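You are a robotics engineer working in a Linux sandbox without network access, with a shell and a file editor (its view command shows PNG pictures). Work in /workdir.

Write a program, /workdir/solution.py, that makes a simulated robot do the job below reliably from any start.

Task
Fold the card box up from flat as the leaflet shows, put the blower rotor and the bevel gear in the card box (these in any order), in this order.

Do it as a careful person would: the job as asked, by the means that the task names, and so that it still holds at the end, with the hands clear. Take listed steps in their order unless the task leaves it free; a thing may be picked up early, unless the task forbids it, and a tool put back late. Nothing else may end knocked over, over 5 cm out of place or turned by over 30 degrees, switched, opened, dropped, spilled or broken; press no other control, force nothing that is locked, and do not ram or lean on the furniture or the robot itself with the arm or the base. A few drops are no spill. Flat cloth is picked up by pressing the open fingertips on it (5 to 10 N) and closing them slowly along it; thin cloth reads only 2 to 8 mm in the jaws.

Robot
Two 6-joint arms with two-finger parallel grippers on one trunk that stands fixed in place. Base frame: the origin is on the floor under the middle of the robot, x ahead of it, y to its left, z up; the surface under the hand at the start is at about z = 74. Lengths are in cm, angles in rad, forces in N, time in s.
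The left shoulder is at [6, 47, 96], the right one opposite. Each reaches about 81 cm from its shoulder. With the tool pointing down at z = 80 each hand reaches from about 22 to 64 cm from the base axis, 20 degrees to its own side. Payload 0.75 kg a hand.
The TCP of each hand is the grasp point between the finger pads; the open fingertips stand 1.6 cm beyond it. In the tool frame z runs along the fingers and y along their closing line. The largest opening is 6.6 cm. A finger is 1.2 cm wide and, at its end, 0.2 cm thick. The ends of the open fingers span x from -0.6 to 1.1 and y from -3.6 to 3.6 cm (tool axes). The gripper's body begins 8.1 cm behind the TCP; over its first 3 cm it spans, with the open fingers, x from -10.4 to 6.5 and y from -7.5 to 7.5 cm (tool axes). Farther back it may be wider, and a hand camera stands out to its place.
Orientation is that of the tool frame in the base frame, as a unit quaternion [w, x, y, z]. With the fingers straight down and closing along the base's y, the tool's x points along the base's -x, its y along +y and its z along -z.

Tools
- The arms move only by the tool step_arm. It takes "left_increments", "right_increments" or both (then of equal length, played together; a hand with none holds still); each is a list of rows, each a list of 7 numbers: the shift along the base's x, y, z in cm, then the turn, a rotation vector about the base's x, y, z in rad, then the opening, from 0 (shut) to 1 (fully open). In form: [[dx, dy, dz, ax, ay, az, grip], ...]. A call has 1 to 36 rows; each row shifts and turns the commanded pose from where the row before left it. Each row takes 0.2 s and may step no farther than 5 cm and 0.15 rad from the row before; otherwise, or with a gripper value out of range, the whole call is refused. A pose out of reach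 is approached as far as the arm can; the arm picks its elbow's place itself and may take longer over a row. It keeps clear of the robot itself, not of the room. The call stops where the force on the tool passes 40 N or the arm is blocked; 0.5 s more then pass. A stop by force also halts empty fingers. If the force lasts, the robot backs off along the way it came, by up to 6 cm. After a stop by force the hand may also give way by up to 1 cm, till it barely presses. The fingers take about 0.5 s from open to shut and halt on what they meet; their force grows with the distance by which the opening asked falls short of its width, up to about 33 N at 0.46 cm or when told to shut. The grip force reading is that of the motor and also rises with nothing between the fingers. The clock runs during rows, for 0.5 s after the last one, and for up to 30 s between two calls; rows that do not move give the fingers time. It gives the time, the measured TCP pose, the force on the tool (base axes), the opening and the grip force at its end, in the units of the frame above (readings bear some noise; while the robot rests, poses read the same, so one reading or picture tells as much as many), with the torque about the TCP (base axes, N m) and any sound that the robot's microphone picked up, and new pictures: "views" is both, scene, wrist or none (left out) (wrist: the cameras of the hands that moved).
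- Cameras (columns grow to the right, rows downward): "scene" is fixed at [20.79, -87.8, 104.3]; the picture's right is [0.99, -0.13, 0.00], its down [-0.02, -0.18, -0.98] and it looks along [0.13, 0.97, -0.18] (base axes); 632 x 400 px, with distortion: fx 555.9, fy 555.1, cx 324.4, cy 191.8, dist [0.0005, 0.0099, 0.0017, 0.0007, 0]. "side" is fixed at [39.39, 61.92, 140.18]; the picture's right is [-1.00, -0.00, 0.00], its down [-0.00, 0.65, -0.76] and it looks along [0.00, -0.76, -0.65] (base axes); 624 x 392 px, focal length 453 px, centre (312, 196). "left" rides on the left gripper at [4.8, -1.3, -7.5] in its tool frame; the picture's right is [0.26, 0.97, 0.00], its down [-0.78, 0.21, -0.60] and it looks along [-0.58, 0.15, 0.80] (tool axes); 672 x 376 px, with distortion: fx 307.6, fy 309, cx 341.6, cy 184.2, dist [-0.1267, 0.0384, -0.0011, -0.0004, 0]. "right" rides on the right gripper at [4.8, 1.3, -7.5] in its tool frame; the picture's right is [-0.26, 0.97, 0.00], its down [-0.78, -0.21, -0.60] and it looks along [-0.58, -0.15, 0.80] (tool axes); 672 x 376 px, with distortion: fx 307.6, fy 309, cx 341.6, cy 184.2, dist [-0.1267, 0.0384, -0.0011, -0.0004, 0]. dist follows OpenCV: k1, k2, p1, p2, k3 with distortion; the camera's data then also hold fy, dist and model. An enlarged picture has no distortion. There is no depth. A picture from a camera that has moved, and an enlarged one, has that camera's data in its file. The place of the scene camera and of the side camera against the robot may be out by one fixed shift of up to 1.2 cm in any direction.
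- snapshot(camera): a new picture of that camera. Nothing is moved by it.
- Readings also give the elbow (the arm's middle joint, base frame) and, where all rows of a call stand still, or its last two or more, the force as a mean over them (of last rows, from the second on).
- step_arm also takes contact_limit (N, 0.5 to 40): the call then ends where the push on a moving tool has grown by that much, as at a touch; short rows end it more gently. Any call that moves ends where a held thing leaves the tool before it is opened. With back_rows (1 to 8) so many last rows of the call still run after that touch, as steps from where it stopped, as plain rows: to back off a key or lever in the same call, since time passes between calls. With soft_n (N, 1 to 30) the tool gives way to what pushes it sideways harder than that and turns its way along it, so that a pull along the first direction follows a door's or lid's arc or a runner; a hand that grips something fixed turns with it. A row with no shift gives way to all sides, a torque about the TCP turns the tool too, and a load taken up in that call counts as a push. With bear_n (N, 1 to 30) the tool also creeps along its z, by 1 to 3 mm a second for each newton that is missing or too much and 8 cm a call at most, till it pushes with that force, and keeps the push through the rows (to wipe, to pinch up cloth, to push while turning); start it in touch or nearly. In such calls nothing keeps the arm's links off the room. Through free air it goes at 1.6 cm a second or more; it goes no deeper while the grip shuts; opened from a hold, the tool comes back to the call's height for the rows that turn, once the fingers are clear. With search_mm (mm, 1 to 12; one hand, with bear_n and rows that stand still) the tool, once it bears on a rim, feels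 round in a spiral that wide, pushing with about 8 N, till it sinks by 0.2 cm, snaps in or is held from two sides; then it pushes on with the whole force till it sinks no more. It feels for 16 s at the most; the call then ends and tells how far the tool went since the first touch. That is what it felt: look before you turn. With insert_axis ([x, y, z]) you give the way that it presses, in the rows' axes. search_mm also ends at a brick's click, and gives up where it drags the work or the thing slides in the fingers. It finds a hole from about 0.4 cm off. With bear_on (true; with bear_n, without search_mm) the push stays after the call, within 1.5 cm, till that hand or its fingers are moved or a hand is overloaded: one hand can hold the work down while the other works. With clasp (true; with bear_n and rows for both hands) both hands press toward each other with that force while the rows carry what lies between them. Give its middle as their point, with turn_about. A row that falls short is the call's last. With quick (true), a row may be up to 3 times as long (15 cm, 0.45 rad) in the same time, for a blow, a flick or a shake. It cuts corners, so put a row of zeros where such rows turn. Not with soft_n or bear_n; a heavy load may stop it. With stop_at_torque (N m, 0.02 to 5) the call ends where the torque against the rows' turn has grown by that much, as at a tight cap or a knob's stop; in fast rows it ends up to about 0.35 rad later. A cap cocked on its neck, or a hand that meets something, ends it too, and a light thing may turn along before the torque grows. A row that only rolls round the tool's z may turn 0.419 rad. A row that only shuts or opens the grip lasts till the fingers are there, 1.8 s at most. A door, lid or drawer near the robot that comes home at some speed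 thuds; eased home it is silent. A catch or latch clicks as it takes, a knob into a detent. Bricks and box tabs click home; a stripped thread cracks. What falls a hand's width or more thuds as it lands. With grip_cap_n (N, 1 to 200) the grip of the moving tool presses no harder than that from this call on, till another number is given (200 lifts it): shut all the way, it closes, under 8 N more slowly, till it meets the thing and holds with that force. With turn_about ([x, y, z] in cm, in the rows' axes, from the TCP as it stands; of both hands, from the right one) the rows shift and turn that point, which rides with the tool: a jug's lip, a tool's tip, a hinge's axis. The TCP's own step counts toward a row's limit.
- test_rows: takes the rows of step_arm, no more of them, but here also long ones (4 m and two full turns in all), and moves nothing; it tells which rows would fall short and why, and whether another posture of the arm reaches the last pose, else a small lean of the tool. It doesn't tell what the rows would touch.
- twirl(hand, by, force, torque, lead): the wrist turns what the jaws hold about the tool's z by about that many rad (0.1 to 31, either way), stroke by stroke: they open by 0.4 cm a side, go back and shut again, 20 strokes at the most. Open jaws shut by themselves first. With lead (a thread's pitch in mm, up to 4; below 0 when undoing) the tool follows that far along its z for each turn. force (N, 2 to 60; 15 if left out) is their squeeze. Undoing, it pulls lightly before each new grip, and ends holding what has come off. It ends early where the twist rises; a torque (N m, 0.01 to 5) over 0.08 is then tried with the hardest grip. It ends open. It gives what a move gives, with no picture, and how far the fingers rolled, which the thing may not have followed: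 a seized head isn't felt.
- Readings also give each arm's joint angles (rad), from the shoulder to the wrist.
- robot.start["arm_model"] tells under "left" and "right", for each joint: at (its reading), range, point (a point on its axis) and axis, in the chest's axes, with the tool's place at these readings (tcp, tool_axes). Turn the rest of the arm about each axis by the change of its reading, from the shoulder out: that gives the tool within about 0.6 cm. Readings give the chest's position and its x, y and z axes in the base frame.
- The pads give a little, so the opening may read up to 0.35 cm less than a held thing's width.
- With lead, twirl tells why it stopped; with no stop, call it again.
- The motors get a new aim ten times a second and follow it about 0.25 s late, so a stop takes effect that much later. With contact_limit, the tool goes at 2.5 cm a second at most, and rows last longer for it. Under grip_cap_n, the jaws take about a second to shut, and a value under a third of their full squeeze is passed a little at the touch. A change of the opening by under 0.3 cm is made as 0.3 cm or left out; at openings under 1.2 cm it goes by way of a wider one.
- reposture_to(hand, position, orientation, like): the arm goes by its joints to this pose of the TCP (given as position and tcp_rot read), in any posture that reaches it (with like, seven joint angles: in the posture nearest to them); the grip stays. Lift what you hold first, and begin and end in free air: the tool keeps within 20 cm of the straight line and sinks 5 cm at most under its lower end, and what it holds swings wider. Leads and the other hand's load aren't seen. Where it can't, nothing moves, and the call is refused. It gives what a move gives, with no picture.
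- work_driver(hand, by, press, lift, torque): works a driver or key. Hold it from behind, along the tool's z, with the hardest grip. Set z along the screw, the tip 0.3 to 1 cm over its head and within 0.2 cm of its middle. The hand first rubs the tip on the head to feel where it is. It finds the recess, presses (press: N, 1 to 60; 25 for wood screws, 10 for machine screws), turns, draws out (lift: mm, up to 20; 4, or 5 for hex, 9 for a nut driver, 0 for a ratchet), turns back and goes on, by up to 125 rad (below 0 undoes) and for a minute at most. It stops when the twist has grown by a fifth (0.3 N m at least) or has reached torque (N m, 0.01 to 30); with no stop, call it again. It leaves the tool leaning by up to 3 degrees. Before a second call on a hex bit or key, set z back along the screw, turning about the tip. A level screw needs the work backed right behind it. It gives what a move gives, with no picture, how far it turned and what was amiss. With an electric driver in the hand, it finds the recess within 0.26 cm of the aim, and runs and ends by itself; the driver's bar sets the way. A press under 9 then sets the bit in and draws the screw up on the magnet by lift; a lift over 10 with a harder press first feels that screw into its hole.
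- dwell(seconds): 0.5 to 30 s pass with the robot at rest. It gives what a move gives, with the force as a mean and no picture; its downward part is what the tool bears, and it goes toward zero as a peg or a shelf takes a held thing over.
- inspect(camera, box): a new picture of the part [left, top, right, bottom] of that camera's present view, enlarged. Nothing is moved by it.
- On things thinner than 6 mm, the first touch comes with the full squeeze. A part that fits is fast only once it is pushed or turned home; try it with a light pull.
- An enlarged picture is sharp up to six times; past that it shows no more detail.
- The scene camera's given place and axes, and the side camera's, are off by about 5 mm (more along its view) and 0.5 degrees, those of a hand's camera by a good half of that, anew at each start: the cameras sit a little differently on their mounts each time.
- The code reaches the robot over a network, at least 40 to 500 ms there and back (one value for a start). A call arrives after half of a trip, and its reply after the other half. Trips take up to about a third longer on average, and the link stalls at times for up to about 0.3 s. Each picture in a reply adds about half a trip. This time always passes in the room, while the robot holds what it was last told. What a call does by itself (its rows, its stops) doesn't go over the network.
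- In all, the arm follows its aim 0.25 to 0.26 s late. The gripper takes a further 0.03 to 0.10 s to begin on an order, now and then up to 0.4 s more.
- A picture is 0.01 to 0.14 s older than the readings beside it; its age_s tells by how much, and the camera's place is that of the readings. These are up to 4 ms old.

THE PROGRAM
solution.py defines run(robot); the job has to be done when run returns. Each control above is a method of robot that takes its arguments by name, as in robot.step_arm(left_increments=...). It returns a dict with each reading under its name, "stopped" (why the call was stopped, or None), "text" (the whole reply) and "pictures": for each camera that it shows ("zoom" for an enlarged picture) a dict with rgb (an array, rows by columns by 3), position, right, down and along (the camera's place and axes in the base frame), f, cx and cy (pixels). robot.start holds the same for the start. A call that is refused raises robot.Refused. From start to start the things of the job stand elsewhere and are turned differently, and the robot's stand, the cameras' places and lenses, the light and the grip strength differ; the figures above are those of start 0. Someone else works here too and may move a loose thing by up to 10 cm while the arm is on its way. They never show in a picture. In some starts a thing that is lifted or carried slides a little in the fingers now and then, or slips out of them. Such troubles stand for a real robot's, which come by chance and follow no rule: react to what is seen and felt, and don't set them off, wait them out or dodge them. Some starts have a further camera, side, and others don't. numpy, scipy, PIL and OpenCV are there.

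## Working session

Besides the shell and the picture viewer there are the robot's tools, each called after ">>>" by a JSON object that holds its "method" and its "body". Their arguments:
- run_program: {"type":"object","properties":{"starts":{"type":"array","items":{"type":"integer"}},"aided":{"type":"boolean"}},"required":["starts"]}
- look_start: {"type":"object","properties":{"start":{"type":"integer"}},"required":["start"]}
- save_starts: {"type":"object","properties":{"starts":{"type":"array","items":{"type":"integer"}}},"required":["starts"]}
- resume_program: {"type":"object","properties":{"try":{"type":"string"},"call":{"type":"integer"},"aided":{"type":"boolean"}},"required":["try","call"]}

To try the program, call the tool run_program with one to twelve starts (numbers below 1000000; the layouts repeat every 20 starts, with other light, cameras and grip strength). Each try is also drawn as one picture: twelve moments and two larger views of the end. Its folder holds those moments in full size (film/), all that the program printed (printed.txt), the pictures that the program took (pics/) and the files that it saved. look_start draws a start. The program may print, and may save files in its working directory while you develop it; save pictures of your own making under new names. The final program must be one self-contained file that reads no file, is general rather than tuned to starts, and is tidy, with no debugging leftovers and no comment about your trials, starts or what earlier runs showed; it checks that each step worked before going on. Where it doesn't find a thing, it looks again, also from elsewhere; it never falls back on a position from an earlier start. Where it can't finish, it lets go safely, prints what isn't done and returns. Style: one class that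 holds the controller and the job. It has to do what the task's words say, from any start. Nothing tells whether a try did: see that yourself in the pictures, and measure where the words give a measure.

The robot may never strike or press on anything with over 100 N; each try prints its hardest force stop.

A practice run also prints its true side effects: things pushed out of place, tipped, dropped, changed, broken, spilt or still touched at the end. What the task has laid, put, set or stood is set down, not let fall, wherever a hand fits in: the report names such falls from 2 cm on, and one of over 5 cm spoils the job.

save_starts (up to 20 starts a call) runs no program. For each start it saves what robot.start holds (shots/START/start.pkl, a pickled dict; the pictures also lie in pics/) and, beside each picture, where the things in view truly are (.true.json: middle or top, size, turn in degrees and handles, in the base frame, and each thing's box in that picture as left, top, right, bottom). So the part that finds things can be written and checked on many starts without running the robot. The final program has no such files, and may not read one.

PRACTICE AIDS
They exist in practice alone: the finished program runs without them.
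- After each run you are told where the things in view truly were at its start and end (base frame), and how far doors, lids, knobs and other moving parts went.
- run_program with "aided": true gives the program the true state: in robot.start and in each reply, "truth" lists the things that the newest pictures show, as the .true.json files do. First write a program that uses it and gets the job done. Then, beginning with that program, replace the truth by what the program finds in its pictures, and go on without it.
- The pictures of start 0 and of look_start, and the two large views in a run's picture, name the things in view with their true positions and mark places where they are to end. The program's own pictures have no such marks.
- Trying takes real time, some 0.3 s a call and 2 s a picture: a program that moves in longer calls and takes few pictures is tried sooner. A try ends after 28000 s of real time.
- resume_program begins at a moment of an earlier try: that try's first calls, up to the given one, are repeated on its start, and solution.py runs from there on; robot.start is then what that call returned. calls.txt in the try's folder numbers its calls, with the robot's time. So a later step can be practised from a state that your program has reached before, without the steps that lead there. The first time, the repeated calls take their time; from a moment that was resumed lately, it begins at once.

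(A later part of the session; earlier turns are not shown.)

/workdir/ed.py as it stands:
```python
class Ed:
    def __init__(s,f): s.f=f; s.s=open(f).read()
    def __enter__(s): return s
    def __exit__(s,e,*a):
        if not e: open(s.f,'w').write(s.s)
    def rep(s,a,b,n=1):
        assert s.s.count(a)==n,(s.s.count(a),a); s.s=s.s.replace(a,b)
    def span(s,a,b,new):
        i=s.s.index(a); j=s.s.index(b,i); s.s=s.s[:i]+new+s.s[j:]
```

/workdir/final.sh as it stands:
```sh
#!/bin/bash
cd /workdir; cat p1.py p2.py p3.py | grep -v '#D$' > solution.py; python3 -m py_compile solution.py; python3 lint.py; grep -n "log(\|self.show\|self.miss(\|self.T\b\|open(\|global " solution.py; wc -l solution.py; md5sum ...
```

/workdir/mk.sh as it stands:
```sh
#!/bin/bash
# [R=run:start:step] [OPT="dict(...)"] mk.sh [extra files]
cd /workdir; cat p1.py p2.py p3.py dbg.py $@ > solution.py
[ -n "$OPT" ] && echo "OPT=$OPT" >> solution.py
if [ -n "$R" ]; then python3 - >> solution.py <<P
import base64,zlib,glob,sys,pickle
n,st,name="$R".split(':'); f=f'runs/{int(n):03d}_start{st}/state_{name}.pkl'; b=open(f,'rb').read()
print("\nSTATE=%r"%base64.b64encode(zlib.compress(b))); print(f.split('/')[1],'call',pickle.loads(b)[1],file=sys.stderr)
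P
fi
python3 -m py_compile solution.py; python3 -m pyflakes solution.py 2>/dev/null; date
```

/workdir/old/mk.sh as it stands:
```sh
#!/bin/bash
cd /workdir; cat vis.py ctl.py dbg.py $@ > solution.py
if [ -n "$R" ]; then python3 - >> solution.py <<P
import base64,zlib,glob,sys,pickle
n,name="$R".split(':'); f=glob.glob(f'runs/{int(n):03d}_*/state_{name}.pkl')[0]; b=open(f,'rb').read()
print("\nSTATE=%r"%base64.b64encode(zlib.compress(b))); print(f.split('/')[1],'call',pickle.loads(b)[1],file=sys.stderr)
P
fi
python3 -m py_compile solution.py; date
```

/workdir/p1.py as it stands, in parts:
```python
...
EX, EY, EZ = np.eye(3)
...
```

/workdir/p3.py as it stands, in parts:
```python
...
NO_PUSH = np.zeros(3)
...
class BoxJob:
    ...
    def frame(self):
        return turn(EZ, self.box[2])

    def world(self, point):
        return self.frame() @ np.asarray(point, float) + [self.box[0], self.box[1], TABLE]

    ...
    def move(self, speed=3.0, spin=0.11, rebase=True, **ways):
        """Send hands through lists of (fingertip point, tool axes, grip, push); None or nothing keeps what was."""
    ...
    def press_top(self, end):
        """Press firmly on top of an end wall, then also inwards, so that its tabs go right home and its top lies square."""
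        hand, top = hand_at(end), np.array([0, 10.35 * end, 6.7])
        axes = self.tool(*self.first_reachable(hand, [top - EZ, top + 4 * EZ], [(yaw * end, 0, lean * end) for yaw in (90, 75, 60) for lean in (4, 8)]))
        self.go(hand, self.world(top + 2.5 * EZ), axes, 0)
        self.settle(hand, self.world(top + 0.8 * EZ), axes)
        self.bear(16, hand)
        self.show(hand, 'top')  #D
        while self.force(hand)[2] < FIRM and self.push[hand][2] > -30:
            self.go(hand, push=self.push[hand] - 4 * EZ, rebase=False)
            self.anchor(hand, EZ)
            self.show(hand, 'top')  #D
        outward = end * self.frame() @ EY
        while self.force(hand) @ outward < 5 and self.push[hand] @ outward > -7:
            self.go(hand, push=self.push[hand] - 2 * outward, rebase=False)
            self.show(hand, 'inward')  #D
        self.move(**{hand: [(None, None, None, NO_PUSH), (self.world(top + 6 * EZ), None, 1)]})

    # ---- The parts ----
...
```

```bash
cd /workdir && python3 - <<'E'
from ed import Ed
with Ed('p3.py') as e:
    e.rep('''        outward = end * self.frame() @ EY
''','''        outward, downward = end * self.frame() @ EY, self.push[hand]
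''')
    e.rep('''        self.move(**{hand: [(None, None, None, NO_PUSH), (self.world(top + 6 * EZ), None, 1)]})
''','''        self.move(**{hand: [(None, None, None, downward), (), (None, None, None, NO_PUSH), (self.world(top + 6 * EZ), None, 1)]})
''')
E
grep -n "def press_top" -A20 p3.py | cut -c1-170; R=103:113:15 OPT="dict(until='pick_part',maxfail=8,maxrep=6,tmax=1800)" ./mk.sh
```

```text
803:    def press_top(self, end):
804-        """Press firmly on top of an end wall, then also inwards, so that its tabs go right home and its top lies square."""
805-        hand, top = hand_at(end), np.array([0, 10.35 * end, 6.7])
806-        axes = self.tool(*self.first_reachable(hand, [top - EZ, top + 4 * EZ], [(yaw * end, 0, lean * end) for yaw in (90, 75, 60) for lean in (4, 8)]))
807-        self.go(hand, self.world(top + 2.5 * EZ), axes, 0)
808-        self.settle(hand, self.world(top + 0.8 * EZ), axes)
809-        self.bear(16, hand)
810-        self.show(hand, 'top')  #D
811-        while self.force(hand)[2] < FIRM and self.push[hand][2] > -30:
812-            self.go(hand, push=self.push[hand] - 4 * EZ, rebase=False)
813-            self.anchor(hand, EZ)
814-            self.show(hand, 'top')  #D
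815-        outward, downward = end * self.frame() @ EY, self.push[hand]
816-        while self.force(hand) @ outward < 5 and self.push[hand] @ outward > -7:
817-            self.go(hand, push=self.push[hand] - 2 * outward, rebase=False)
818-            self.show(hand, 'inward')  #D
819-        self.move(**{hand: [(None, None, None, downward), (), (None, None, None, NO_PUSH), (self.world(top + 6 * EZ), None, 1)]})
820-
821-    # ---- The parts ----
822-
823-    def part_tool(self, name):
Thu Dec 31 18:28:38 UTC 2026103_start113 call 234
```

>>> {"method": "resume_program", "body": {"try": "103_start113", "call": 234, "aided": true}}

```text
start 113: the program ran to its end; ended at 556 s after 90 calls; force stops 0; side effects: om box back is still touched; picture: runs/109_start113/film.png
truly, at the start (base frame, cm): card box middle [35.3, 26.6, 74.1], turned -66.0 degrees; blower rotor middle [22.0, -6.6, 75.7], turned -100.0 degrees; card box inside top [35.6, 26.8, 74.3], turned -66.0 degrees; bevel gear middle [29.9, -7.9, 75.6], turned -100.0 degrees; card box right front ear middle [31.9, 10.4, 74.1], turned to 0.0 degrees (shut 90.0, open 0.0); order tray middle [25.9, -7.2, 74.6], turned -100.0 degrees; card box right inner wall middle [43.8, 7.6, 74.1], turned to 0.0 degrees (shut 90.0, open 0.0); card box right wall top middle [42.4, 10.7, 74.1], turned to 0.0 degrees (shut 90.0, open 0.0); card box right outer wall middle [41.0, 13.9, 74.1], turned to 0.0 degrees (shut 90.0, open 0.0); card box front wall middle [26.3, 22.6, 74.1], turned to 0.0 degrees (shut 90.0, open 0.0); card box left back ear middle [38.6, 42.9, 74.1], turned to 0.0 degrees (shut 90.0, open 0.0); card box left outer wall middle [29.5, 39.4, 74.1], turned to 0.0 degrees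 (shut 90.0, open 0.0); card box right back ear middle [49.6, 18.3, 74.1], turned to 0.0 degrees (shut 90.0, open 0.0); card box left wall top middle [28.1, 42.6, 74.1], turned to 0.0 degrees (shut 90.0, open 0.0); card box back wall middle [44.2, 30.7, 74.1], turned to 0.0 degrees (shut 90.0, open 0.0); card box left inner wall middle [26.7, 45.7, 74.1], turned to 0.0 degrees (shut 90.0, open 0.0)
truly, at the end (base frame, cm): card box middle [31.9, 8.9, 74.1], turned -90.0 degrees; blower rotor middle [22.0, -6.6, 75.7], turned -100.0 degrees; card box inside top [32.3, 8.9, 74.3], turned -90.0 degrees; bevel gear middle [29.9, -7.9, 75.6], turned -100.0 degrees; card box back wall middle [38.7, 8.8, 77.3], turned to 87.3 degrees (shut 90.0, open 0.0); card box right back ear middle [35.6, -1.6, 77.3], turned to 89.6 degrees (shut 90.0, open 0.0); card box left wall top middle [32.0, 19.4, 80.5], turned to 86.7 degrees (shut 90.0, open 0.0); card box right inner wall middle [31.8, -1.2, 77.4], turned to 93.5 degrees (shut 90.0, open 0.0); card box right wall top middle [31.8, -1.6, 80.5], turned to 85.8 degrees (shut 90.0, open 0.0); card box right outer wall middle [31.8, -1.9, 77.3], turned to 89.6 degrees (shut 90.0, open 0.0); card box left inner wall middle [32.0, 19.0, 77.4], turned to 92.6 degrees (shut 90.0, open 0.0); card box left outer wall middle [32.0, 19.8, 77.3], turned to 89.6 degrees (shut 90.0, open 0.0); card box left front ear middle [28.3, 19.5, 77.2], turned to 89.6 degrees (shut 90.0, open 0.0); card box right front ear middle [28.1, -1.6, 77.2], turned to 89.6 degrees (shut 90.0, open 0.0); card box front wall middle [25.2, 9.0, 77.3], turned to 89.5 degrees (shut 90.0, open 0.0); order tray middle [25.9, -7.2, 74.6], turned -100.0 degrees
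truly, parts that move: card box right front ear turns from 90 (shut) to 0 (open) degrees: 0 at the start, 0 to 90.1 on the way, 89.6 at the end; card box right inner wall turns from 90 (shut) to 0 (open) degrees: 0 at the start, 0 to 109.8 on the way, 93.5 at the end; card box right wall top turns from 90 (shut) to 0 (open) degrees: 0 at the start, 0 to 99.8 on the way, 85.8 at the end; card box right outer wall turns from 90 (shut) to 0 (open) degrees: 0 at the start, 0 to 90.5 on the way, 89.6 at the end; card box front wall turns from 90 (shut) to 0 (open) degrees: 0 at the start, 0 to 89.6 on the way, 89.5 at the end; card box left back ear turns from 90 (shut) to 0 (open) degrees: 0 at the start, 0 to 90.1 on the way, 89.6 at the end; card box left outer wall turns from 90 (shut) to 0 (open) degrees: 0 at the start, 0 to 90.4 on the way, 89.6 at the end; card box right back ear turns from 90 (shut) to 0 (open) degrees: 0 at the start, 0 to 90.7 on the way, 89.6 at the end
```

```bash
cd /workdir && cp final_102.bak solution.py; grep -E "STEP|heard| top t|inward|FAILED|stop" runs/109_start113/log.txt | cut -c1-200
```

```text
STEP 15 roll_flap -1 call 234 t405 | F88 B88 rf88 lf88 rb90 lb87 Ro50 Rt24 Ri1 box[31.5 12.   0. ] t0
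  # ['heard: click, click']
 top t461 r [ -0.1 -10.3   6.4] F [ 2.  3. 20.] op 0.0/26 | F90 B86 rf90 lf88 rb90 lb86 Ro90 Rt85 Ri94 Lo0 box[31.6 11.8  0. ] t0
 top t462 r [ -0.1 -10.3   6.4] F [ 5.  9. 23.] op 0.0/26 | F90 B86 rf90 lf88 rb90 lb86 Ro90 Rt86 Ri94 Lo0 box[31.6 11.8  0. ] t0
 top t462 r [ -0.1 -10.3   6.4] F [ 7. 12. 27.] op 0.0/26 | F90 B86 rf90 lf88 rb90 lb86 Ro90 Rt86 Ri94 Lo0 box[31.6 11.8  0. ] t0
 inward t463 r [ -0.1 -10.3   6.4] F [ 1.  1. 25.] op 0.0/26 | F90 B86 rf90 lf88 rb90 lb86 Ro90 Rt86 Ri94 Lo0 box[31.6 11.8  0. ] t0
 inward t464 r [ -0.1 -10.2   6.4] F [ 3.  0. 28.] op 0.0/26 | F90 B86 rf90 lf88 rb90 lb86 Ro90 Rt86 Ri94 Lo0 box[31.6 11.8  0. ] t0
 inward t465 r [ -0.1 -10.2   6.4] F [ 0. -9. 28.] op 0.0/26 | F90 B86 rf90 lf88 rb91 lb86 Ro90 Rt86 Ri94 Lo0 box[31.6 11.8  0. ] t0
STEP 16 crease_flap 1 call 273 t467 | F90 B86 rf90 lf88 rb90 lb86 Ro90 Rt86 Ri94 Lo0 box[31.6 11.8  0. ] t0
STEP 17 roll_flap 1 call 298 t513 | F90 B87 rf90 lf89 rb90 lb87 Ro90 Rt86 Ri94 Lo50 Lt21 Li1 box[31.1  9.2  1. ] t0
  # ['heard: click, click']
 top t549 l [-0.2 10.4  6.6] F [ 3. -5. 22.] op 0.0/25 | F90 B87 rf90 lf90 rb90 lb90 Ro90 Rt86 Ri94 Lo90 Lt86 Li93 box[31.4  9.   1. ] t0
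 top t550 l [-0.2 10.4  6.6] F [ 4. -5. 23.] op 0.0/24 | F90 B87 rf90 lf90 rb90 lb90 Ro90 Rt86 Ri94 Lo90 Lt86 Li93 box[31.4  9.   1. ] t0
 top t550 l [-0.2 10.4  6.6] F [ 4. -5. 27.] op 0.0/24 | F90 B87 rf90 lf90 rb90 lb90 Ro90 Rt86 Ri94 Lo90 Lt87 Li93 box[31.4  9.   1. ] t0
 inward t551 l [-0.2 10.4  6.6] F [ 3. -3. 26.] op 0.0/24 | F90 B87 rf90 lf90 rb90 lb90 Ro90 Rt86 Ri94 Lo90 Lt87 Li93 box[31.4  9.   1. ] t0
 inward t552 l [-0.2 10.3  6.6] F [ 2.  1. 29.] op 0.0/24 | F90 B87 rf90 lf90 rb90 lb90 Ro90 Rt86 Ri94 Lo90 Lt87 Li93 box[31.4  9.   1. ] t0
 inward t553 l [-0.1 10.3  6.6] F [ 1.  6. 29.] op 0.0/25 | F90 B87 rf90 lf90 rb90 lb90 Ro90 Rt86 Ri94 Lo90 Lt87 Li93 box[31.4  9.   1. ] t0
STEP 18 pick_part blower rotor call 324 t556 | F90 B87 rf90 lf90 rb90 lb90 Ro90 Rt86 Ri94 Lo90 Lt87 Li93 box[31.9  8.9  0. ] t0
stop
```

```bash
cd /workdir && ./final.sh && cp solution.py final_110.bak && for k in 1 2 3; do cp p$k.py p${k}_110.bak; done; diff final_102.bak solution.py
```

```text
undefined []
unused ['run', '_', '__init__']
attrs never read []
self attrs undefined []
longest line 152 classes ['BoxJob']
345:    shades = [np.log(view.light[v, u][card & (panel == index)]) for index in range(13)]
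1324 solution.py
fa17da9eaa40800a22cd6a62e9020437  solution.py
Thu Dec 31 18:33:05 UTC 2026
1191c1191
<         """Press firmly on top of an end wall, so that its tabs go right home."""
---
>         """Press firmly on top of an end wall, then also inwards, so that its tabs go right home and its top lies square."""
1200c1200,1203
<         self.move(**{hand: [(None, None, None, NO_PUSH), (self.world(top + 6 * EZ), None, 1)]})
---
>         outward, downward = end * self.frame() @ EY, self.push[hand]
>         while self.force(hand) @ outward < 5 and self.push[hand] @ outward > -7:
>             self.go(hand, push=self.push[hand] - 2 * outward, rebase=False)
>         self.move(**{hand: [(None, None, None, downward), (), (None, None, None, NO_PUSH), (self.world(top + 6 * EZ), None, 1)]})
```

>>> {"method": "run_program", "body": {"starts": [122,124,125,127,128,129,130,131,133,139,141,146]}}

```text
start 122: the program ran to its end; ended at 594 s after 391 calls; force stops 0; side effects: none; picture: runs/110_start122/film.png
truly, at the start (base frame, cm): card box middle [41.0, 17.5, 74.1], turned -110.0 degrees; blower rotor middle [34.1, -12.5, 75.7], turned -86.0 degrees; card box inside top [41.3, 17.3, 74.3], turned -110.0 degrees; bevel gear middle [42.1, -11.8, 75.6], turned -86.0 degrees; card box front wall middle [31.7, 20.8, 74.1], turned to 0.0 degrees (shut 90.0, open 0.0); card box back wall middle [50.2, 14.1, 74.1], turned to 0.0 degrees (shut 90.0, open 0.0); card box left outer wall middle [45.8, 30.6, 74.1], turned to 0.0 degrees (shut 90.0, open 0.0); card box left front ear middle [36.5, 33.4, 74.1], turned to 0.0 degrees (shut 90.0, open 0.0); card box right outer wall middle [36.2, 4.3, 74.1], turned to 0.0 degrees (shut 90.0,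 open 0.0); card box right front ear middle [27.3, 8.1, 74.1], turned to 0.0 degrees (shut 90.0, open 0.0); card box right inner wall middle [33.8, -2.2, 74.1], turned to 0.0 degrees (shut 90.0, open 0.0); card box left wall top middle [46.9, 33.9, 74.1], turned to 0.0 degrees (shut 90.0, open 0.0); card box right wall top middle [35.0, 1.0, 74.1], turned to 0.0 degrees (shut 90.0, open 0.0); order tray middle [38.1, -12.2, 74.6], turned -86.0 degrees; card box left back ear middle [54.7, 26.8, 74.1], turned to 0.0 degrees (shut 90.0, open 0.0); card box right back ear middle [45.4, 1.5, 74.1], turned to 0.0 degrees (shut 90.0, open 0.0)
truly, at the end (base frame, cm): card box middle [32.4, 6.3, 74.1], turned -89.0 degrees; blower rotor middle [32.4, 8.2, 75.6], turned -85.0 degrees; card box inside top [32.8, 6.3, 74.3], turned -89.0 degrees; bevel gear middle [32.1, 2.5, 75.5], turned -90.0 degrees; card box left wall top middle [32.3, 16.8, 80.5], turned to 87.8 degrees (shut 90.0, open 0.0); card box left outer wall middle [32.3, 17.1, 77.3], turned to 89.5 degrees (shut 90.0, open 0.0); card box left front ear middle [28.4, 16.7, 77.4], turned to 89.5 degrees (shut 90.0, open 0.0); card box left inner wall middle [32.3, 16.4, 77.4], turned to 91.6 degrees (shut 90.0, open 0.0); card box left back ear middle [36.0, 16.8, 77.3], turned to 89.6 degrees (shut 90.0, open 0.0); card box right wall top middle [32.5, -4.2, 80.5], turned to 86.5 degrees (shut 90.0, open 0.0); order tray middle [38.5, -12.0, 74.6], turned -86.0 degrees; card box front wall middle [25.5, 6.2, 77.3], turned to 85.9 degrees (shut 90.0, open 0.0); card box right outer wall middle [32.5, -4.6, 77.3], turned to 89.5 degrees (shut 90.0, open 0.0); card box back wall middle [39.1, 6.3, 77.3], turned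 to 88.3 degrees (shut 90.0, open 0.0); card box right front ear middle [28.6, -4.3, 77.4], turned to 89.5 degrees (shut 90.0, open 0.0); card box right inner wall middle [32.5, -3.9, 77.4], turned to 92.9 degrees (shut 90.0, open 0.0)
truly, parts that move: card box front wall turns from 90 (shut) to 0 (open) degrees: 0 at the start, 0 to 139.9 on the way, 85.9 at the end; card box back wall turns from 90 (shut) to 0 (open) degrees: 0 at the start, 0 to 146.2 on the way, 88.3 at the end; card box left outer wall turns from 90 (shut) to 0 (open) degrees: 0 at the start, 0 to 90.5 on the way, 89.5 at the end; card box left front ear turns from 90 (shut) to 0 (open) degrees: 0 at the start, -10.4 to 144.8 on the way, 89.5 at the end; card box right outer wall turns from 90 (shut) to 0 (open) degrees: 0 at the start, 0 to 90.5 on the way, 89.5 at the end; card box right front ear turns from 90 (shut) to 0 (open) degrees: 0 at the start, -10.4 to 152.9 on the way, 89.5 at the end; card box right inner wall turns from 90 (shut) to 0 (open) degrees: 0 at the start, 0 to 110.5 on the way, 92.9 at the end; card box left wall top turns from 90 (shut) to 0 (open) degrees: 0 at the start, 0 to 98.3 on the way, 87.8 at the end
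The box is folded and both parts are in it.

start 124: the program ran to its end; ended at 632 s after 384 calls; force stops 0; side effects: none; picture: runs/110_start124/film.png
truly, at the start (base frame, cm): card box middle [30.8, 16.9, 74.1], turned -103.0 degrees; blower rotor middle [26.4, -15.3, 75.7], turned -105.0 degrees; card box inside top [31.2, 16.8, 74.3], turned -103.0 degrees; bevel gear middle [34.2, -17.4, 75.6], turned -105.0 degrees; order tray middle [30.3, -16.3, 74.6], turned -105.0 degrees; card box right inner wall middle [26.0, -3.5, 74.1], turned to 0.0 degrees (shut 90.0, open 0.0); card box back wall middle [40.3, 14.6, 74.1], turned to 0.0 degrees (shut 90.0, open 0.0); card box right back ear middle [37.1, 1.5, 74.1], turned to 0.0 degrees (shut 90.0, open 0.0); card box right wall top middle [26.8, -0.1, 74.1], turned to 0.0 degrees (shut 90.0, open 0.0); card box left outer wall middle [34.0, 30.5, 74.1], turned to 0.0 degrees (shut 90.0, open 0.0); card box left back ear middle [43.3, 27.8, 74.1], turned to 0.0 degrees (shut 90.0, open 0.0); card box right outer wall middle [27.6, 3.2, 74.1], turned to 0.0 degrees (shut 90.0, open 0.0); card box left wall top middle [34.8, 33.9, 74.1], turned to 0.0 degrees (shut 90.0, open 0.0); card box front wall middle [21.2, 19.1, 74.1], turned to 0.0 degrees (shut 90.0, open 0.0); box leaflet middle [61.3, 18.8, 87.3], turned -105.0 degrees; card box left inner wall middle [35.6, 37.2, 74.1], turned to 0.0 degrees (shut 90.0, open 0.0)
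truly, at the end (base frame, cm): card box middle [31.9, 6.0, 74.1], turned -88.0 degrees; blower rotor middle [32.2, 7.6, 75.6], turned 165.0 degrees; card box inside top [32.3, 6.0, 74.3], turned -88.0 degrees; bevel gear middle [32.1, 2.3, 75.5], turned -101.0 degrees; card box left wall top middle [31.6, 16.5, 80.4], turned to 94.7 degrees (shut 90.0, open 0.0); card box left outer wall middle [31.6, 16.8, 77.3], turned to 89.6 degrees (shut 90.0, open 0.0); card box left front ear middle [27.7, 16.4, 77.4], turned to 89.6 degrees (shut 90.0, open 0.0); card box left inner wall middle [31.6, 16.1, 77.3], turned to 84.6 degrees (shut 90.0, open 0.0); card box left back ear middle [35.4, 16.6, 77.3], turned to 89.6 degrees (shut 90.0, open 0.0); order tray middle [31.0, -16.6, 74.6], turned -103.0 degrees; card box right wall top middle [32.3, -4.5, 80.5], turned to 88.9 degrees (shut 90.0, open 0.0); folded teal t-shirt middle [52.2, -30.0, 79.2], turned -90.0 degrees; card box right outer wall middle [32.3, -4.9, 77.3], turned to 89.5 degrees (shut 90.0, open 0.0); card box front wall middle [25.1, 5.8, 77.3], turned to 86.3 degrees (shut 90.0, open 0.0); card box right inner wall middle [32.2, -4.2, 77.4], turned to 90.4 degrees (shut 90.0, open 0.0); card box back wall middle [38.7, 6.2, 77.3], turned to 88.2 degrees (shut 90.0, open 0.0)
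truly, parts that move: card box right inner wall turns from 90 (shut) to 0 (open) degrees: 0 at the start, 0 to 110.7 on the way, 90.4 at the end; card box back wall turns from 90 (shut) to 0 (open) degrees: 0 at the start, 0 to 143.2 on the way, 88.2 at the end; card box right back ear turns from 90 (shut) to 0 (open) degrees: 0 at the start, -18.8 to 156.7 on the way, 89.6 at the end; card box right wall top turns from 90 (shut) to 0 (open) degrees: 0 at the start, 0 to 98.3 on the way, 88.9 at the end; card box left outer wall turns from 90 (shut) to 0 (open) degrees: 0 at the start, 0 to 90.5 on the way, 89.6 at the end; card box left back ear turns from 90 (shut) to 0 (open) degrees: 0 at the start, -18.8 to 154.9 on the way, 89.6 at the end; card box right outer wall turns from 90 (shut) to 0 (open) degrees: 0 at the start, 0 to 90.5 on the way, 89.5 at the end; card box left wall top turns from 90 (shut) to 0 (open) degrees: 0 at the start, 0 to 98.7 on the way, 94.7 at the end
The box is folded and both parts are in it.

start 125: the program ran to its end; ended at 637 s after 398 calls; force stops 0; side effects: none; picture: runs/110_start125/film.png
truly, at the start (base frame, cm): card box middle [42.6, 13.8, 74.1], turned -64.0 degrees; blower rotor middle [39.5, -24.9, 75.7], turned -79.0 degrees; card box inside top [43.0, 14.0, 74.3], turned -64.0 degrees; bevel gear middle [47.4, -23.4, 75.6], turned -79.0 degrees; card box front wall middle [33.8, 9.4, 74.1], turned to 0.0 degrees (shut 90.0, open 0.0); card box right front ear middle [39.9, -2.6, 74.1], turned to 0.0 degrees (shut 90.0, open 0.0); order tray middle [43.5, -24.1, 74.6], turned -79.0 degrees; card box left front ear middle [28.0, 21.6, 74.1], turned to 0.0 degrees (shut 90.0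, open 0.0); card box left outer wall middle [36.4, 26.3, 74.1], turned to 0.0 degrees (shut 90.0, open 0.0); card box right outer wall middle [48.8, 1.2, 74.1], turned to 0.0 degrees (shut 90.0, open 0.0); card box back wall middle [51.4, 18.1, 74.1], turned to 0.0 degrees (shut 90.0, open 0.0); card box right inner wall middle [51.8, -5.0, 74.1], turned to 0.0 degrees (shut 90.0, open 0.0); card box left wall top middle [34.9, 29.5, 74.1], turned to 0.0 degrees (shut 90.0, open 0.0); card box right wall top middle [50.3, -1.9, 74.1], turned to 0.0 degrees (shut 90.0, open 0.0); card box left inner wall middle [33.4, 32.6, 74.1], turned to 0.0 degrees (shut 90.0, open 0.0); card box left back ear middle [45.3, 30.1, 74.1], turned to 0.0 degrees (shut 90.0, open 0.0)
truly, at the end (base frame, cm): card box middle [32.6, 6.2, 74.1], turned -94.0 degrees; blower rotor middle [32.0, 7.7, 75.6], turned -81.0 degrees; card box inside top [33.0, 6.2, 74.3], turned -94.0 degrees; bevel gear middle [31.7, 2.3, 75.5], turned -82.0 degrees; card box left wall top middle [33.2, 16.7, 80.5], turned to 86.6 degrees (shut 90.0, open 0.0); card box left front ear middle [29.4, 16.9, 77.4], turned to 89.6 degrees (shut 90.0, open 0.0); card box left outer wall middle [33.2, 17.0, 77.3], turned to 89.5 degrees (shut 90.0, open 0.0); card box left inner wall middle [33.2, 16.3, 77.4], turned to 92.8 degrees (shut 90.0, open 0.0); card box left back ear middle [37.0, 16.5, 77.3], turned to 89.6 degrees (shut 90.0, open 0.0); order tray middle [41.6, -24.2, 74.6], turned -80.0 degrees; card box right wall top middle [31.9, -4.3, 80.4], turned to 90.7 degrees (shut 90.0, open 0.0); card box front wall middle [25.7, 6.6, 77.3], turned to 86.4 degrees (shut 90.0, open 0.0); card box right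 outer wall middle [31.9, -4.6, 77.3], turned to 89.5 degrees (shut 90.0, open 0.0); card box back wall middle [39.4, 5.8, 77.3], turned to 87.5 degrees (shut 90.0, open 0.0); card box right back ear middle [35.7, -4.5, 77.3], turned to 89.6 degrees (shut 90.0, open 0.0); card box right inner wall middle [32.0, -3.9, 77.3], turned to 88.6 degrees (shut 90.0, open 0.0)
truly, parts that move: card box front wall turns from 90 (shut) to 0 (open) degrees: 0 at the start, 0 to 145 on the way, 86.4 at the end; card box right front ear turns from 90 (shut) to 0 (open) degrees: 0 at the start, -24 to 152.9 on the way, 89.6 at the end; card box left front ear turns from 90 (shut) to 0 (open) degrees: 0 at the start, -24 to 149 on the way, 89.6 at the end; card box left outer wall turns from 90 (shut) to 0 (open) degrees: 0 at the start, 0 to 90.5 on the way, 89.5 at the end; card box right outer wall turns from 90 (shut) to 0 (open) degrees: 0 at the start, 0 to 90.5 on the way, 89.5 at the end; card box back wall turns from 90 (shut) to 0 (open) degrees: 0 at the start, 0 to 147.3 on the way, 87.5 at the end; card box right inner wall turns from 90 (shut) to 0 (open) degrees: 0 at the start, 0 to 111 on the way, 88.6 at the end; card box left wall top turns from 90 (shut) to 0 (open) degrees: 0 at the start, 0 to 99.8 on the way, 86.6 at the end
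The box is folded and both parts are in it.

start 127: the program ran to its end; ended at 585 s after 368 calls; force stops 0; side effects: none; picture: runs/110_start127/film.png
truly, at the start (base frame, cm): card box middle [40.1, 1.0, 74.1], turned -98.0 degrees; blower rotor middle [27.1, -32.9, 75.7], turned -64.0 degrees; card box inside top [40.5, 0.9, 74.3], turned -98.0 degrees; bevel gear middle [34.3, -29.4, 75.6], turned -64.0 degrees; card box front wall middle [30.4, 2.3, 74.1], turned to 0.0 degrees (shut 90.0, open 0.0); card box left front ear middle [32.4, 15.7, 74.1], turned to 0.0 degrees (shut 90.0, open 0.0); card box right front ear middle [28.7, -11.1, 74.1], turned to 0.0 degrees (shut 90.0, open 0.0); card box left outer wall middle [42.1, 14.8, 74.1], turned to 0.0 degrees (shut 90.0, open 0.0); card box right outer wall middle [38.2, -12.9, 74.1], turned to 0.0 degrees (shut 90.0, open 0.0); card box back wall middle [49.9, -0.4, 74.1], turned to 0.0 degrees (shut 90.0, open 0.0); card box left wall top middle [42.6, 18.3, 74.1], turned to 0.0 degrees (shut 90.0, open 0.0); card box right wall top middle [37.7, -16.4, 74.1], turned to 0.0 degrees (shut 90.0, open 0.0); card box left back ear middle [51.6, 13.0, 74.1], turned to 0.0 degrees (shut 90.0, open 0.0); card box right back ear middle [47.9, -13.7, 74.1], turned to 0.0 degrees (shut 90.0, open 0.0); card box left inner wall middle [43.1, 21.7, 74.1], turned to 0.0 degrees (shut 90.0, open 0.0); card box right inner wall middle [37.2, -19.8, 74.1], turned to 0.0 degrees (shut 90.0, open 0.0)
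truly, at the end (base frame, cm): card box middle [32.0, 6.3, 74.1], turned -90.0 degrees; blower rotor middle [31.8, 7.9, 75.6], turned -157.0 degrees; card box inside top [32.4, 6.3, 74.3], turned -90.0 degrees; bevel gear middle [31.7, 2.4, 75.5], turned -65.0 degrees; card box left wall top middle [32.0, 16.8, 80.5], turned to 86.9 degrees (shut 90.0, open 0.0); card box left outer wall middle [32.0, 17.2, 77.3], turned to 89.5 degrees (shut 90.0, open 0.0); card box left front ear middle [28.1, 16.8, 77.4], turned to 89.5 degrees (shut 90.0, open 0.0); card box left inner wall middle [32.0, 16.4, 77.4], turned to 92.5 degrees (shut 90.0, open 0.0); card box left back ear middle [35.7, 16.8, 77.2], turned to 89.6 degrees (shut 90.0, open 0.0); order tray middle [30.3, -30.2, 74.6], turned -66.0 degrees; card box right wall top middle [32.0, -4.2, 80.5], turned to 86.6 degrees (shut 90.0, open 0.0); card box front wall middle [25.1, 6.3, 77.3], turned to 86.1 degrees (shut 90.0, open 0.0); card box back wall middle [38.7, 6.3, 77.3], turned to 89.0 degrees (shut 90.0, open 0.0); card box right outer wall middle [32.0, -4.6, 77.3], turned to 89.5 degrees (shut 90.0, open 0.0); card box right front ear middle [28.1, -4.2, 77.4], turned to 89.6 degrees (shut 90.0, open 0.0); card box right inner wall middle [32.0, -3.8, 77.4], turned to 92.8 degrees (shut 90.0, open 0.0)
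truly, parts that move: card box front wall turns from 90 (shut) to 0 (open) degrees: 0 at the start, 0 to 144.4 on the way, 86.1 at the end; card box left front ear turns from 90 (shut) to 0 (open) degrees: 0 at the start, -22.2 to 146.7 on the way, 89.5 at the end; card box right front ear turns from 90 (shut) to 0 (open) degrees: 0 at the start, -22.2 to 155.5 on the way, 89.6 at the end; card box left outer wall turns from 90 (shut) to 0 (open) degrees: 0 at the start, 0 to 90.5 on the way, 89.5 at the end; card box right outer wall turns from 90 (shut) to 0 (open) degrees: 0 at the start, 0 to 90.5 on the way, 89.5 at the end; card box back wall turns from 90 (shut) to 0 (open) degrees: 0 at the start, 0 to 144 on the way, 89 at the end; card box left wall top turns from 90 (shut) to 0 (open) degrees: 0 at the start, 0 to 99.7 on the way, 86.9 at the end; card box right wall top turns from 90 (shut) to 0 (open) degrees: 0 at the start, 0 to 98.4 on the way, 86.6 at the end
The box is folded and both parts are in it.

start 128: the program ran to its end; ended at 654 s after 388 calls; force stops 0; side effects: none; picture: runs/110_start128/film.png
truly, at the start (base frame, cm): card box middle [28.0, 8.8, 74.1], turned -107.0 degrees; blower rotor middle [26.7, -22.7, 75.7], turned -97.0 degrees; card box inside top [28.3, 8.7, 74.3], turned -107.0 degrees; bevel gear middle [34.6, -23.7, 75.6], turned -97.0 degrees; card box back wall middle [37.4, 6.0, 74.1], turned to 0.0 degrees (shut 90.0, open 0.0); card box left back ear middle [41.1, 18.9, 74.1], turned to 0.0 degrees (shut 90.0, open 0.0); order tray middle [30.7, -23.2, 74.6], turned -97.0 degrees; card box left outer wall middle [32.0, 22.2, 74.1], turned to 0.0 degrees (shut 90.0, open 0.0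); card box front wall middle [18.5, 11.6, 74.1], turned to 0.0 degrees (shut 90.0, open 0.0); card box left wall top middle [33.0, 25.5, 74.1], turned to 0.0 degrees (shut 90.0, open 0.0); card box right back ear middle [33.4, -6.9, 74.1], turned to 0.0 degrees (shut 90.0, open 0.0); card box right outer wall middle [23.9, -4.6, 74.1], turned to 0.0 degrees (shut 90.0, open 0.0); folded teal t-shirt middle [52.2, -40.0, 79.2], turned -90.0 degrees; card box left front ear middle [22.6, 24.5, 74.1], turned to 0.0 degrees (shut 90.0, open 0.0); card box left inner wall middle [33.9, 28.8, 74.1], turned to 0.0 degrees (shut 90.0, open 0.0); folded teal t-shirt middle [53.3, -40.1, 77.1], turned -89.0 degrees
truly, at the end (base frame, cm): card box middle [32.1, 6.5, 74.1], turned -90.0 degrees; blower rotor middle [31.9, 8.3, 75.6], turned 176.0 degrees; card box inside top [32.5, 6.5, 74.3], turned -90.0 degrees; bevel gear middle [32.1, 2.8, 75.5], turned -93.0 degrees; card box left wall top middle [32.1, 17.0, 80.5], turned to 88.7 degrees (shut 90.0, open 0.0); card box left outer wall middle [32.1, 17.3, 77.3], turned to 89.5 degrees (shut 90.0, open 0.0); card box left front ear middle [28.3, 17.0, 77.3], turned to 89.6 degrees (shut 90.0, open 0.0); card box left inner wall middle [32.1, 16.6, 77.4], turned to 90.6 degrees (shut 90.0, open 0.0); card box left back ear middle [35.9, 17.0, 77.3], turned to 89.6 degrees (shut 90.0, open 0.0); order tray middle [30.0, -23.0, 74.6], turned -98.0 degrees; card box right wall top middle [32.1, -4.1, 80.5], turned to 87.6 degrees (shut 90.0, open 0.0); card box front wall middle [25.3, 6.5, 77.3], turned to 86.8 degrees (shut 90.0, open 0.0); card box right outer wall middle [32.1, -4.4, 77.3], turned to 89.5 degrees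 (shut 90.0, open 0.0); card box back wall middle [38.9, 6.5, 77.3], turned to 87.7 degrees (shut 90.0, open 0.0); card box right front ear middle [28.3, -4.1, 77.3], turned to 89.6 degrees (shut 90.0, open 0.0); card box right inner wall middle [32.1, -3.7, 77.4], turned to 91.7 degrees (shut 90.0, open 0.0)
truly, parts that move: card box back wall turns from 90 (shut) to 0 (open) degrees: 0 at the start, 0 to 144.5 on the way, 87.7 at the end; card box left back ear turns from 90 (shut) to 0 (open) degrees: 0 at the start, -22.5 to 145.9 on the way, 89.6 at the end; card box left outer wall turns from 90 (shut) to 0 (open) degrees: 0 at the start, -0.2 to 90.5 on the way, 89.5 at the end; card box front wall turns from 90 (shut) to 0 (open) degrees: 0 at the start, 0 to 145.6 on the way, 86.8 at the end; card box left wall top turns from 90 (shut) to 0 (open) degrees: 0 at the start, 0 to 99.1 on the way, 88.7 at the end; card box right back ear turns from 90 (shut) to 0 (open) degrees: 0 at the start, -22.5 to 158.5 on the way, 89.6 at the end; card box right outer wall turns from 90 (shut) to 0 (open) degrees: 0 at the start, 0 to 90.5 on the way, 89.5 at the end; card box left front ear turns from 90 (shut) to 0 (open) degrees: 0 at the start, -25.5 to 146.9 on the way, 89.6 at the end
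The box is folded and both parts are in it.

start 129: the program ran to its end; ended at 812 s after 482 calls; force stops 0; side effects: none; picture: runs/110_start129/film.png
truly, at the start (base frame, cm): card box middle [34.0, 18.9, 74.1], turned -67.0 degrees; blower rotor middle [38.0, -21.6, 75.7], turned -68.0 degrees; card box inside top [34.4, 19.0, 74.3], turned -67.0 degrees; bevel gear middle [45.5, -18.6, 75.6], turned -68.0 degrees; order tray middle [41.8, -20.1, 74.6], turned -68.0 degrees; card box right inner wall middle [42.1, -0.4, 74.1], turned to 0.0 degrees (shut 90.0, open 0.0); card box right front ear middle [30.3, 2.7, 74.1], turned to 0.0 degrees (shut 90.0, open 0.0); card box right wall top middle [40.8, 2.8, 74.1], turned to 0.0 degrees (shut 90.0, open 0.0); card box back wall middle [43.0, 22.7, 74.1], turned to 0.0 degrees (shut 90.0, open 0.0); card box right outer wall middle [39.4, 6.0, 74.1], turned to 0.0 degrees (shut 90.0, open 0.0); card box front wall middle [24.9, 15.0, 74.1], turned to 0.0 degrees (shut 90.0, open 0.0); card box left outer wall middle [28.5, 31.8, 74.1], turned to 0.0 degrees (shut 90.0, open 0.0); card box left back ear middle [37.6, 35.0, 74.1], turned to 0.0 degrees (shut 90.0, open 0.0); card box right back ear middle [48.1, 10.2, 74.1], turned to 0.0 degrees (shut 90.0, open 0.0); card box left wall top middle [27.2, 35.0, 74.1], turned to 0.0 degrees (shut 90.0, open 0.0); card box left front ear middle [19.8, 27.5, 74.1], turned to 0.0 degrees (shut 90.0, open 0.0)
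truly, at the end (base frame, cm): card box middle [32.2, 9.9, 74.1], turned -92.0 degrees; blower rotor middle [38.0, -21.6, 75.7], turned -68.0 degrees; card box inside top [32.6, 9.9, 74.3], turned -92.0 degrees; bevel gear middle [45.5, -18.6, 75.6], turned -68.0 degrees; card box left front ear middle [28.8, 20.7, 77.4], turned to 87.2 degrees (shut 90.0, open 0.0); card box left back ear middle [36.4, 20.1, 77.3], turned to 92.3 degrees (shut 90.0, open 0.0); card box left wall top middle [32.9, 27.4, 74.2], turned to 0.7 degrees (shut 90.0, open 0.0); card box left outer wall middle [32.8, 23.9, 74.2], turned to 0.1 degrees (shut 90.0, open 0.0); card box left inner wall middle [33.0, 30.8, 74.2], turned to 0.6 degrees (shut 90.0, open 0.0); card box front wall middle [25.3, 10.2, 77.3], turned to 86.5 degrees (shut 90.0, open 0.0); order tray middle [41.8, -20.1, 74.6], turned -68.0 degrees; card box back wall middle [38.9, 9.6, 77.3], turned to 87.9 degrees (shut 90.0, open 0.0); card box right wall top middle [31.6, -4.9, 79.4], turned to 34.3 degrees (shut 90.0, open 0.0); card box right inner wall middle [31.7, -2.1, 80.9], turned to 73.2 degrees (shut 90.0, open 0.0); card box right outer wall middle [31.6, -2.9, 76.6], turned to 50.8 degrees (shut 90.0, open 0.0); card box right front ear middle [27.9, -0.7, 77.4], turned to 84.4 degrees (shut 90.0, open 0.0)
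truly, parts that move: card box right inner wall turns from 90 (shut) to 0 (open) degrees: 0 at the start, 0 to 126 on the way, 73.2 at the end; card box right front ear turns from 90 (shut) to 0 (open) degrees: 0 at the start, -26.3 to 110.7 on the way, 84.4 at the end; card box right wall top turns from 90 (shut) to 0 (open) degrees: 0 at the start, 0 to 60.3 on the way, 34.3 at the end; card box back wall turns from 90 (shut) to 0 (open) degrees: 0 at the start, 0 to 147 on the way, 87.9 at the end; card box right outer wall turns from 90 (shut) to 0 (open) degrees: 0 at the start, -0.3 to 91.4 on the way, 50.8 at the end; card box front wall turns from 90 (shut) to 0 (open) degrees: 0 at the start, 0 to 145.8 on the way, 86.5 at the end; card box left outer wall turns from 90 (shut) to 0 (open) degrees: 0 at the start, 0 to 2.3 on the way, 0.1 at the end; card box left back ear turns from 90 (shut) to 0 (open) degrees: 0 at the start, -27.9 to 156.1 on the way, 92.3 at the end
Not done: the box is not fully folded; the blower rotor is not in the box; the bevel gear is not in the box (a move was stopped).

start 130: the program ran to its end; ended at 627 s after 365 calls; force stops 0; side effects: none; picture: runs/110_start130/film.png
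truly, at the start (base frame, cm): card box middle [35.0, 14.2, 74.1], turned -90.0 degrees; blower rotor middle [31.6, -16.5, 75.7], turned -112.0 degrees; card box inside top [35.4, 14.2, 74.3], turned -90.0 degrees; bevel gear middle [39.0, -19.6, 75.6], turned -112.0 degrees; order tray middle [35.3, -18.0, 74.6], turned -112.0 degrees; card box right inner wall middle [35.0, -6.7, 74.1], turned to 0.0 degrees (shut 90.0, open 0.0); card box right wall top middle [35.0, -3.3, 74.1], turned to 0.0 degrees (shut 90.0, open 0.0); card box right outer wall middle [35.0, 0.2, 74.1], turned to 0.0 degrees (shut 90.0, open 0.0); card box right back ear middle [44.7, 0.7, 74.1], turned to 0.0 degrees (shut 90.0, open 0.0); card box left outer wall middle [35.1, 28.2, 74.1], turned to 0.0 degrees (shut 90.0, open 0.0); folded teal t-shirt middle [57.2, -35.0, 79.2], turned -90.0 degrees; card box back wall middle [44.9, 14.2, 74.1], turned to 0.0 degrees (shut 90.0, open 0.0); card box left back ear middle [44.8, 27.6, 74.1], turned to 0.0 degrees (shut 90.0, open 0.0); card box left wall top middle [35.1, 31.7, 74.1], turned to 0.0 degrees (shut 90.0, open 0.0); card box right front ear middle [25.3, 0.7, 74.1], turned to 0.0 degrees (shut 90.0, open 0.0); card box front wall middle [25.2, 14.2, 74.1], turned to 0.0 degrees (shut 90.0, open 0.0)
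truly, at the end (base frame, cm): card box middle [32.0, 6.9, 74.1], turned -91.0 degrees; blower rotor middle [31.7, 8.6, 75.6], turned -111.0 degrees; card box inside top [32.4, 6.9, 74.3], turned -91.0 degrees; bevel gear middle [32.0, 3.3, 75.5], turned -110.0 degrees; card box left wall top middle [32.3, 17.5, 80.4], turned to 92.3 degrees (shut 90.0, open 0.0); card box left front ear middle [28.4, 17.5, 77.4], turned to 89.5 degrees (shut 90.0, open 0.0); card box left outer wall middle [32.3, 17.8, 77.3], turned to 89.5 degrees (shut 90.0, open 0.0); card box left inner wall middle [32.2, 17.1, 77.3], turned to 87.1 degrees (shut 90.0, open 0.0); card box left back ear middle [36.0, 17.4, 77.3], turned to 89.6 degrees (shut 90.0, open 0.0); order tray middle [36.6, -17.7, 74.6], turned -113.0 degrees; card box front wall middle [25.2, 7.1, 77.3], turned to 85.9 degrees (shut 90.0, open 0.0); card box right wall top middle [31.8, -3.6, 80.5], turned to 88.2 degrees (shut 90.0, open 0.0); card box back wall middle [38.8, 6.8, 77.3], turned to 88.4 degrees (shut 90.0, open 0.0); card box right outer wall middle [31.8, -3.9, 77.3], turned to 89.5 degrees (shut 90.0, open 0.0); card box right front ear middle [28.0, -3.5, 77.4], turned to 89.5 degrees (shut 90.0, open 0.0); card box right inner wall middle [31.8, -3.2, 77.4], turned to 91.1 degrees (shut 90.0, open 0.0)
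truly, parts that move: card box right inner wall turns from 90 (shut) to 0 (open) degrees: 0 at the start, 0 to 100.6 on the way, 91.1 at the end; card box right wall top turns from 90 (shut) to 0 (open) degrees: 0 at the start, 0 to 97.9 on the way, 88.2 at the end; card box right outer wall turns from 90 (shut) to 0 (open) degrees: 0 at the start, 0 to 90.6 on the way, 89.5 at the end; card box right back ear turns from 90 (shut) to 0 (open) degrees: 0 at the start, -26.3 to 160.2 on the way, 89.6 at the end; card box left outer wall turns from 90 (shut) to 0 (open) degrees: 0 at the start, 0 to 90.5 on the way, 89.5 at the end; card box back wall turns from 90 (shut) to 0 (open) degrees: 0 at the start, 0 to 145.9 on the way, 88.4 at the end; card box left back ear turns from 90 (shut) to 0 (open) degrees: 0 at the start, -26.3 to 143.8 on the way, 89.6 at the end; card box left wall top turns from 90 (shut) to 0 (open) degrees: 0 at the start, 0 to 98.1 on the way, 92.3 at the end
The box is folded and both parts are in it.

start 131: the program ran to its end; ended at 587 s after 366 calls; force stops 0; side effects: none; picture: runs/110_start131/film.png
truly, at the start (base frame, cm): card box middle [40.7, 1.0, 74.1], turned -102.0 degrees; blower rotor middle [32.9, -31.3, 75.7], turned -168.0 degrees; card box inside top [41.1, 1.0, 74.3], turned -102.0 degrees; bevel gear middle [34.6, -39.1, 75.6], turned -168.0 degrees; folded teal t-shirt middle [57.2, -45.0, 79.2], turned -90.0 degrees; folded teal t-shirt middle [58.3, -45.1, 77.1], turned -89.0 degrees; order tray middle [33.8, -35.2, 74.6], turned -168.0 degrees; folded teal t-shirt middle [57.4, -44.8, 75.0], turned -91.0 degrees; card box front wall middle [31.1, 3.1, 74.1], turned to 0.0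 degrees (shut 90.0, open 0.0); card box left front ear middle [34.1, 16.3, 74.1], turned to 0.0 degrees (shut 90.0, open 0.0); card box right front ear middle [28.4, -10.1, 74.1], turned to 0.0 degrees (shut 90.0, open 0.0); card box left outer wall middle [43.7, 14.7, 74.1], turned to 0.0 degrees (shut 90.0, open 0.0); card box right inner wall middle [36.3, -19.4, 74.1], turned to 0.0 degrees (shut 90.0, open 0.0); card box right outer wall middle [37.8, -12.6, 74.1], turned to 0.0 degrees (shut 90.0, open 0.0); card box back wall middle [50.3, -1.0, 74.1], turned to 0.0 degrees (shut 90.0, open 0.0); card box left wall top middle [44.4, 18.1, 74.1], turned to 0.0 degrees (shut 90.0, open 0.0)
truly, at the end (base frame, cm): card box middle [32.1, 6.4, 74.1], turned -89.0 degrees; blower rotor middle [32.0, 8.3, 75.6], turned -169.0 degrees; card box inside top [32.5, 6.4, 74.3], turned -89.0 degrees; bevel gear middle [32.1, 2.6, 75.5], turned -168.0 degrees; card box left wall top middle [31.9, 17.0, 80.5], turned to 87.3 degrees (shut 90.0, open 0.0); card box left outer wall middle [31.9, 17.3, 77.3], turned to 89.5 degrees (shut 90.0, open 0.0); card box left front ear middle [28.1, 16.9, 77.3], turned to 89.6 degrees (shut 90.0, open 0.0); card box left inner wall middle [31.9, 16.6, 77.4], turned to 92.1 degrees (shut 90.0, open 0.0); card box left back ear middle [35.7, 17.0, 77.2], turned to 89.6 degrees (shut 90.0, open 0.0); order tray middle [34.7, -35.2, 74.6], turned -167.0 degrees; card box right wall top middle [32.3, -4.1, 80.5], turned to 89.2 degrees (shut 90.0, open 0.0); card box front wall middle [25.3, 6.3, 77.3], turned to 87.0 degrees (shut 90.0, open 0.0); card box right outer wall middle [32.3, -4.4, 77.3], turned to 89.5 degrees (shut 90.0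, open 0.0); card box right front ear middle [28.5, -4.2, 77.3], turned to 89.6 degrees (shut 90.0, open 0.0); card box back wall middle [38.9, 6.6, 77.3], turned to 88.6 degrees (shut 90.0, open 0.0); card box right inner wall middle [32.3, -3.7, 77.4], turned to 90.2 degrees (shut 90.0, open 0.0)
truly, parts that move: card box front wall turns from 90 (shut) to 0 (open) degrees: 0 at the start, 0 to 146.1 on the way, 87 at the end; card box left front ear turns from 90 (shut) to 0 (open) degrees: 0 at the start, -27 to 141.5 on the way, 89.6 at the end; card box right front ear turns from 90 (shut) to 0 (open) degrees: 0 at the start, -27 to 148.4 on the way, 89.6 at the end; card box left outer wall turns from 90 (shut) to 0 (open) degrees: 0 at the start, 0 to 90.5 on the way, 89.5 at the end; card box right inner wall turns from 90 (shut) to 0 (open) degrees: 0 at the start, 0 to 108.5 on the way, 90.2 at the end; card box right outer wall turns from 90 (shut) to 0 (open) degrees: 0 at the start, 0 to 90.5 on the way, 89.5 at the end; card box back wall turns from 90 (shut) to 0 (open) degrees: 0 at the start, 0 to 142.4 on the way, 88.6 at the end; card box left wall top turns from 90 (shut) to 0 (open) degrees: 0 at the start, 0 to 100 on the way, 87.3 at the end
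The box is folded and both parts are in it.

start 133: the program ran to its end; ended at 990 s after 455 calls; force stops 2, the hardest at 41 N; side effects: none; picture: runs/110_start133/film.png
truly, at the start (base frame, cm): card box middle [35.3, 26.6, 74.1], turned -66.0 degrees; blower rotor middle [22.0, -6.6, 75.7], turned -100.0 degrees; card box inside top [35.6, 26.8, 74.3], turned -66.0 degrees; bevel gear middle [29.9, -7.9, 75.6], turned -100.0 degrees; order tray middle [25.9, -7.3, 74.6], turned -100.0 degrees; card box left outer wall middle [29.5, 39.4, 74.1], turned to 0.0 degrees (shut 90.0, open 0.0); card box right front ear middle [31.9, 10.4, 74.1], turned to 0.0 degrees (shut 90.0, open 0.0); card box back wall middle [44.2, 30.6, 74.1], turned to 0.0 degrees (shut 90.0, open 0.0); card box left wall top middle [28.1, 42.6, 74.1], turned to 0.0 degrees (shut 90.0, open 0.0); card box left back ear middle [38.6, 42.9, 74.1], turned to 0.0 degrees (shut 90.0, open 0.0); card box front wall middle [26.3, 22.6, 74.1], turned to 0.0 degrees (shut 90.0, open 0.0); card box left front ear middle [20.9, 35.0, 74.1], turned to 0.0 degrees (shut 90.0, open 0.0); card box left inner wall middle [26.7, 45.7, 74.1], turned to 0.0 degrees (shut 90.0, open 0.0); card box right inner wall middle [43.8, 7.5, 74.1], turned to 0.0 degrees (shut 90.0, open 0.0); card box right wall top middle [42.4, 10.7, 74.1], turned to 0.0 degrees (shut 90.0, open 0.0); card box right outer wall middle [41.0, 13.9, 74.1], turned to 0.0 degrees (shut 90.0, open 0.0)
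truly, at the end (base frame, cm): card box middle [31.7, 10.2, 74.1], turned -89.0 degrees; blower rotor middle [31.7, 11.6, 75.6], turned 169.0 degrees; card box inside top [32.1, 10.2, 74.3], turned -89.0 degrees; bevel gear middle [31.6, 6.1, 75.5], turned 174.0 degrees; card box left wall top middle [31.6, 20.7, 80.5], turned to 87.3 degrees (shut 90.0, open 0.0); card box left outer wall middle [31.6, 21.1, 77.3], turned to 89.5 degrees (shut 90.0, open 0.0); card box left inner wall middle [31.6, 20.3, 77.4], turned to 92.0 degrees (shut 90.0, open 0.0); card box left front ear middle [27.7, 20.7, 77.4], turned to 89.5 degrees (shut 90.0, open 0.0); card box left back ear middle [35.3, 20.8, 77.2], turned to 89.6 degrees (shut 90.0, open 0.0); card box front wall middle [24.9, 10.1, 77.3], turned to 86.0 degrees (shut 90.0, open 0.0); card box back wall middle [38.4, 10.3, 77.3], turned to 89.1 degrees (shut 90.0, open 0.0); folded teal t-shirt middle [52.2, -25.0, 79.2], turned -90.0 degrees; folded teal t-shirt middle [53.3, -25.1, 77.1], turned -89.0 degrees; card box right wall top middle [31.9, -0.3, 80.5], turned to 88.1 degrees (shut 90.0, open 0.0); order tray middle [26.1, -6.6, 74.6], turned -99.0 degrees; folded teal t-shirt middle [52.5, -24.8, 75.0], turned -91.0 degrees
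truly, parts that move: card box left outer wall turns from 90 (shut) to 0 (open) degrees: 0 at the start, -0.1 to 90.4 on the way, 89.5 at the end; card box right front ear turns from 90 (shut) to 0 (open) degrees: 0 at the start, -18.9 to 157.7 on the way, 89.6 at the end; card box back wall turns from 90 (shut) to 0 (open) degrees: 0 at the start, 0 to 142.4 on the way, 89.1 at the end; card box left wall top turns from 90 (shut) to 0 (open) degrees: 0 at the start, 0 to 98.4 on the way, 87.3 at the end; card box left back ear turns from 90 (shut) to 0 (open) degrees: 0 at the start, -16.8 to 147.7 on the way, 89.6 at the end; card box front wall turns from 90 (shut) to 0 (open) degrees: 0 at the start, 0 to 143.1 on the way, 86 at the end; card box left front ear turns from 90 (shut) to 0 (open) degrees: 0 at the start, -18.9 to 147.7 on the way, 89.5 at the end; card box left inner wall turns from 90 (shut) to 0 (open) degrees: 0 at the start, 0 to 103.8 on the way, 92 at the end
The box is folded and both parts are in it.

start 139: the program ran to its end; ended at 603 s after 386 calls; force stops 0; side effects: none; picture: runs/110_start139/film.png
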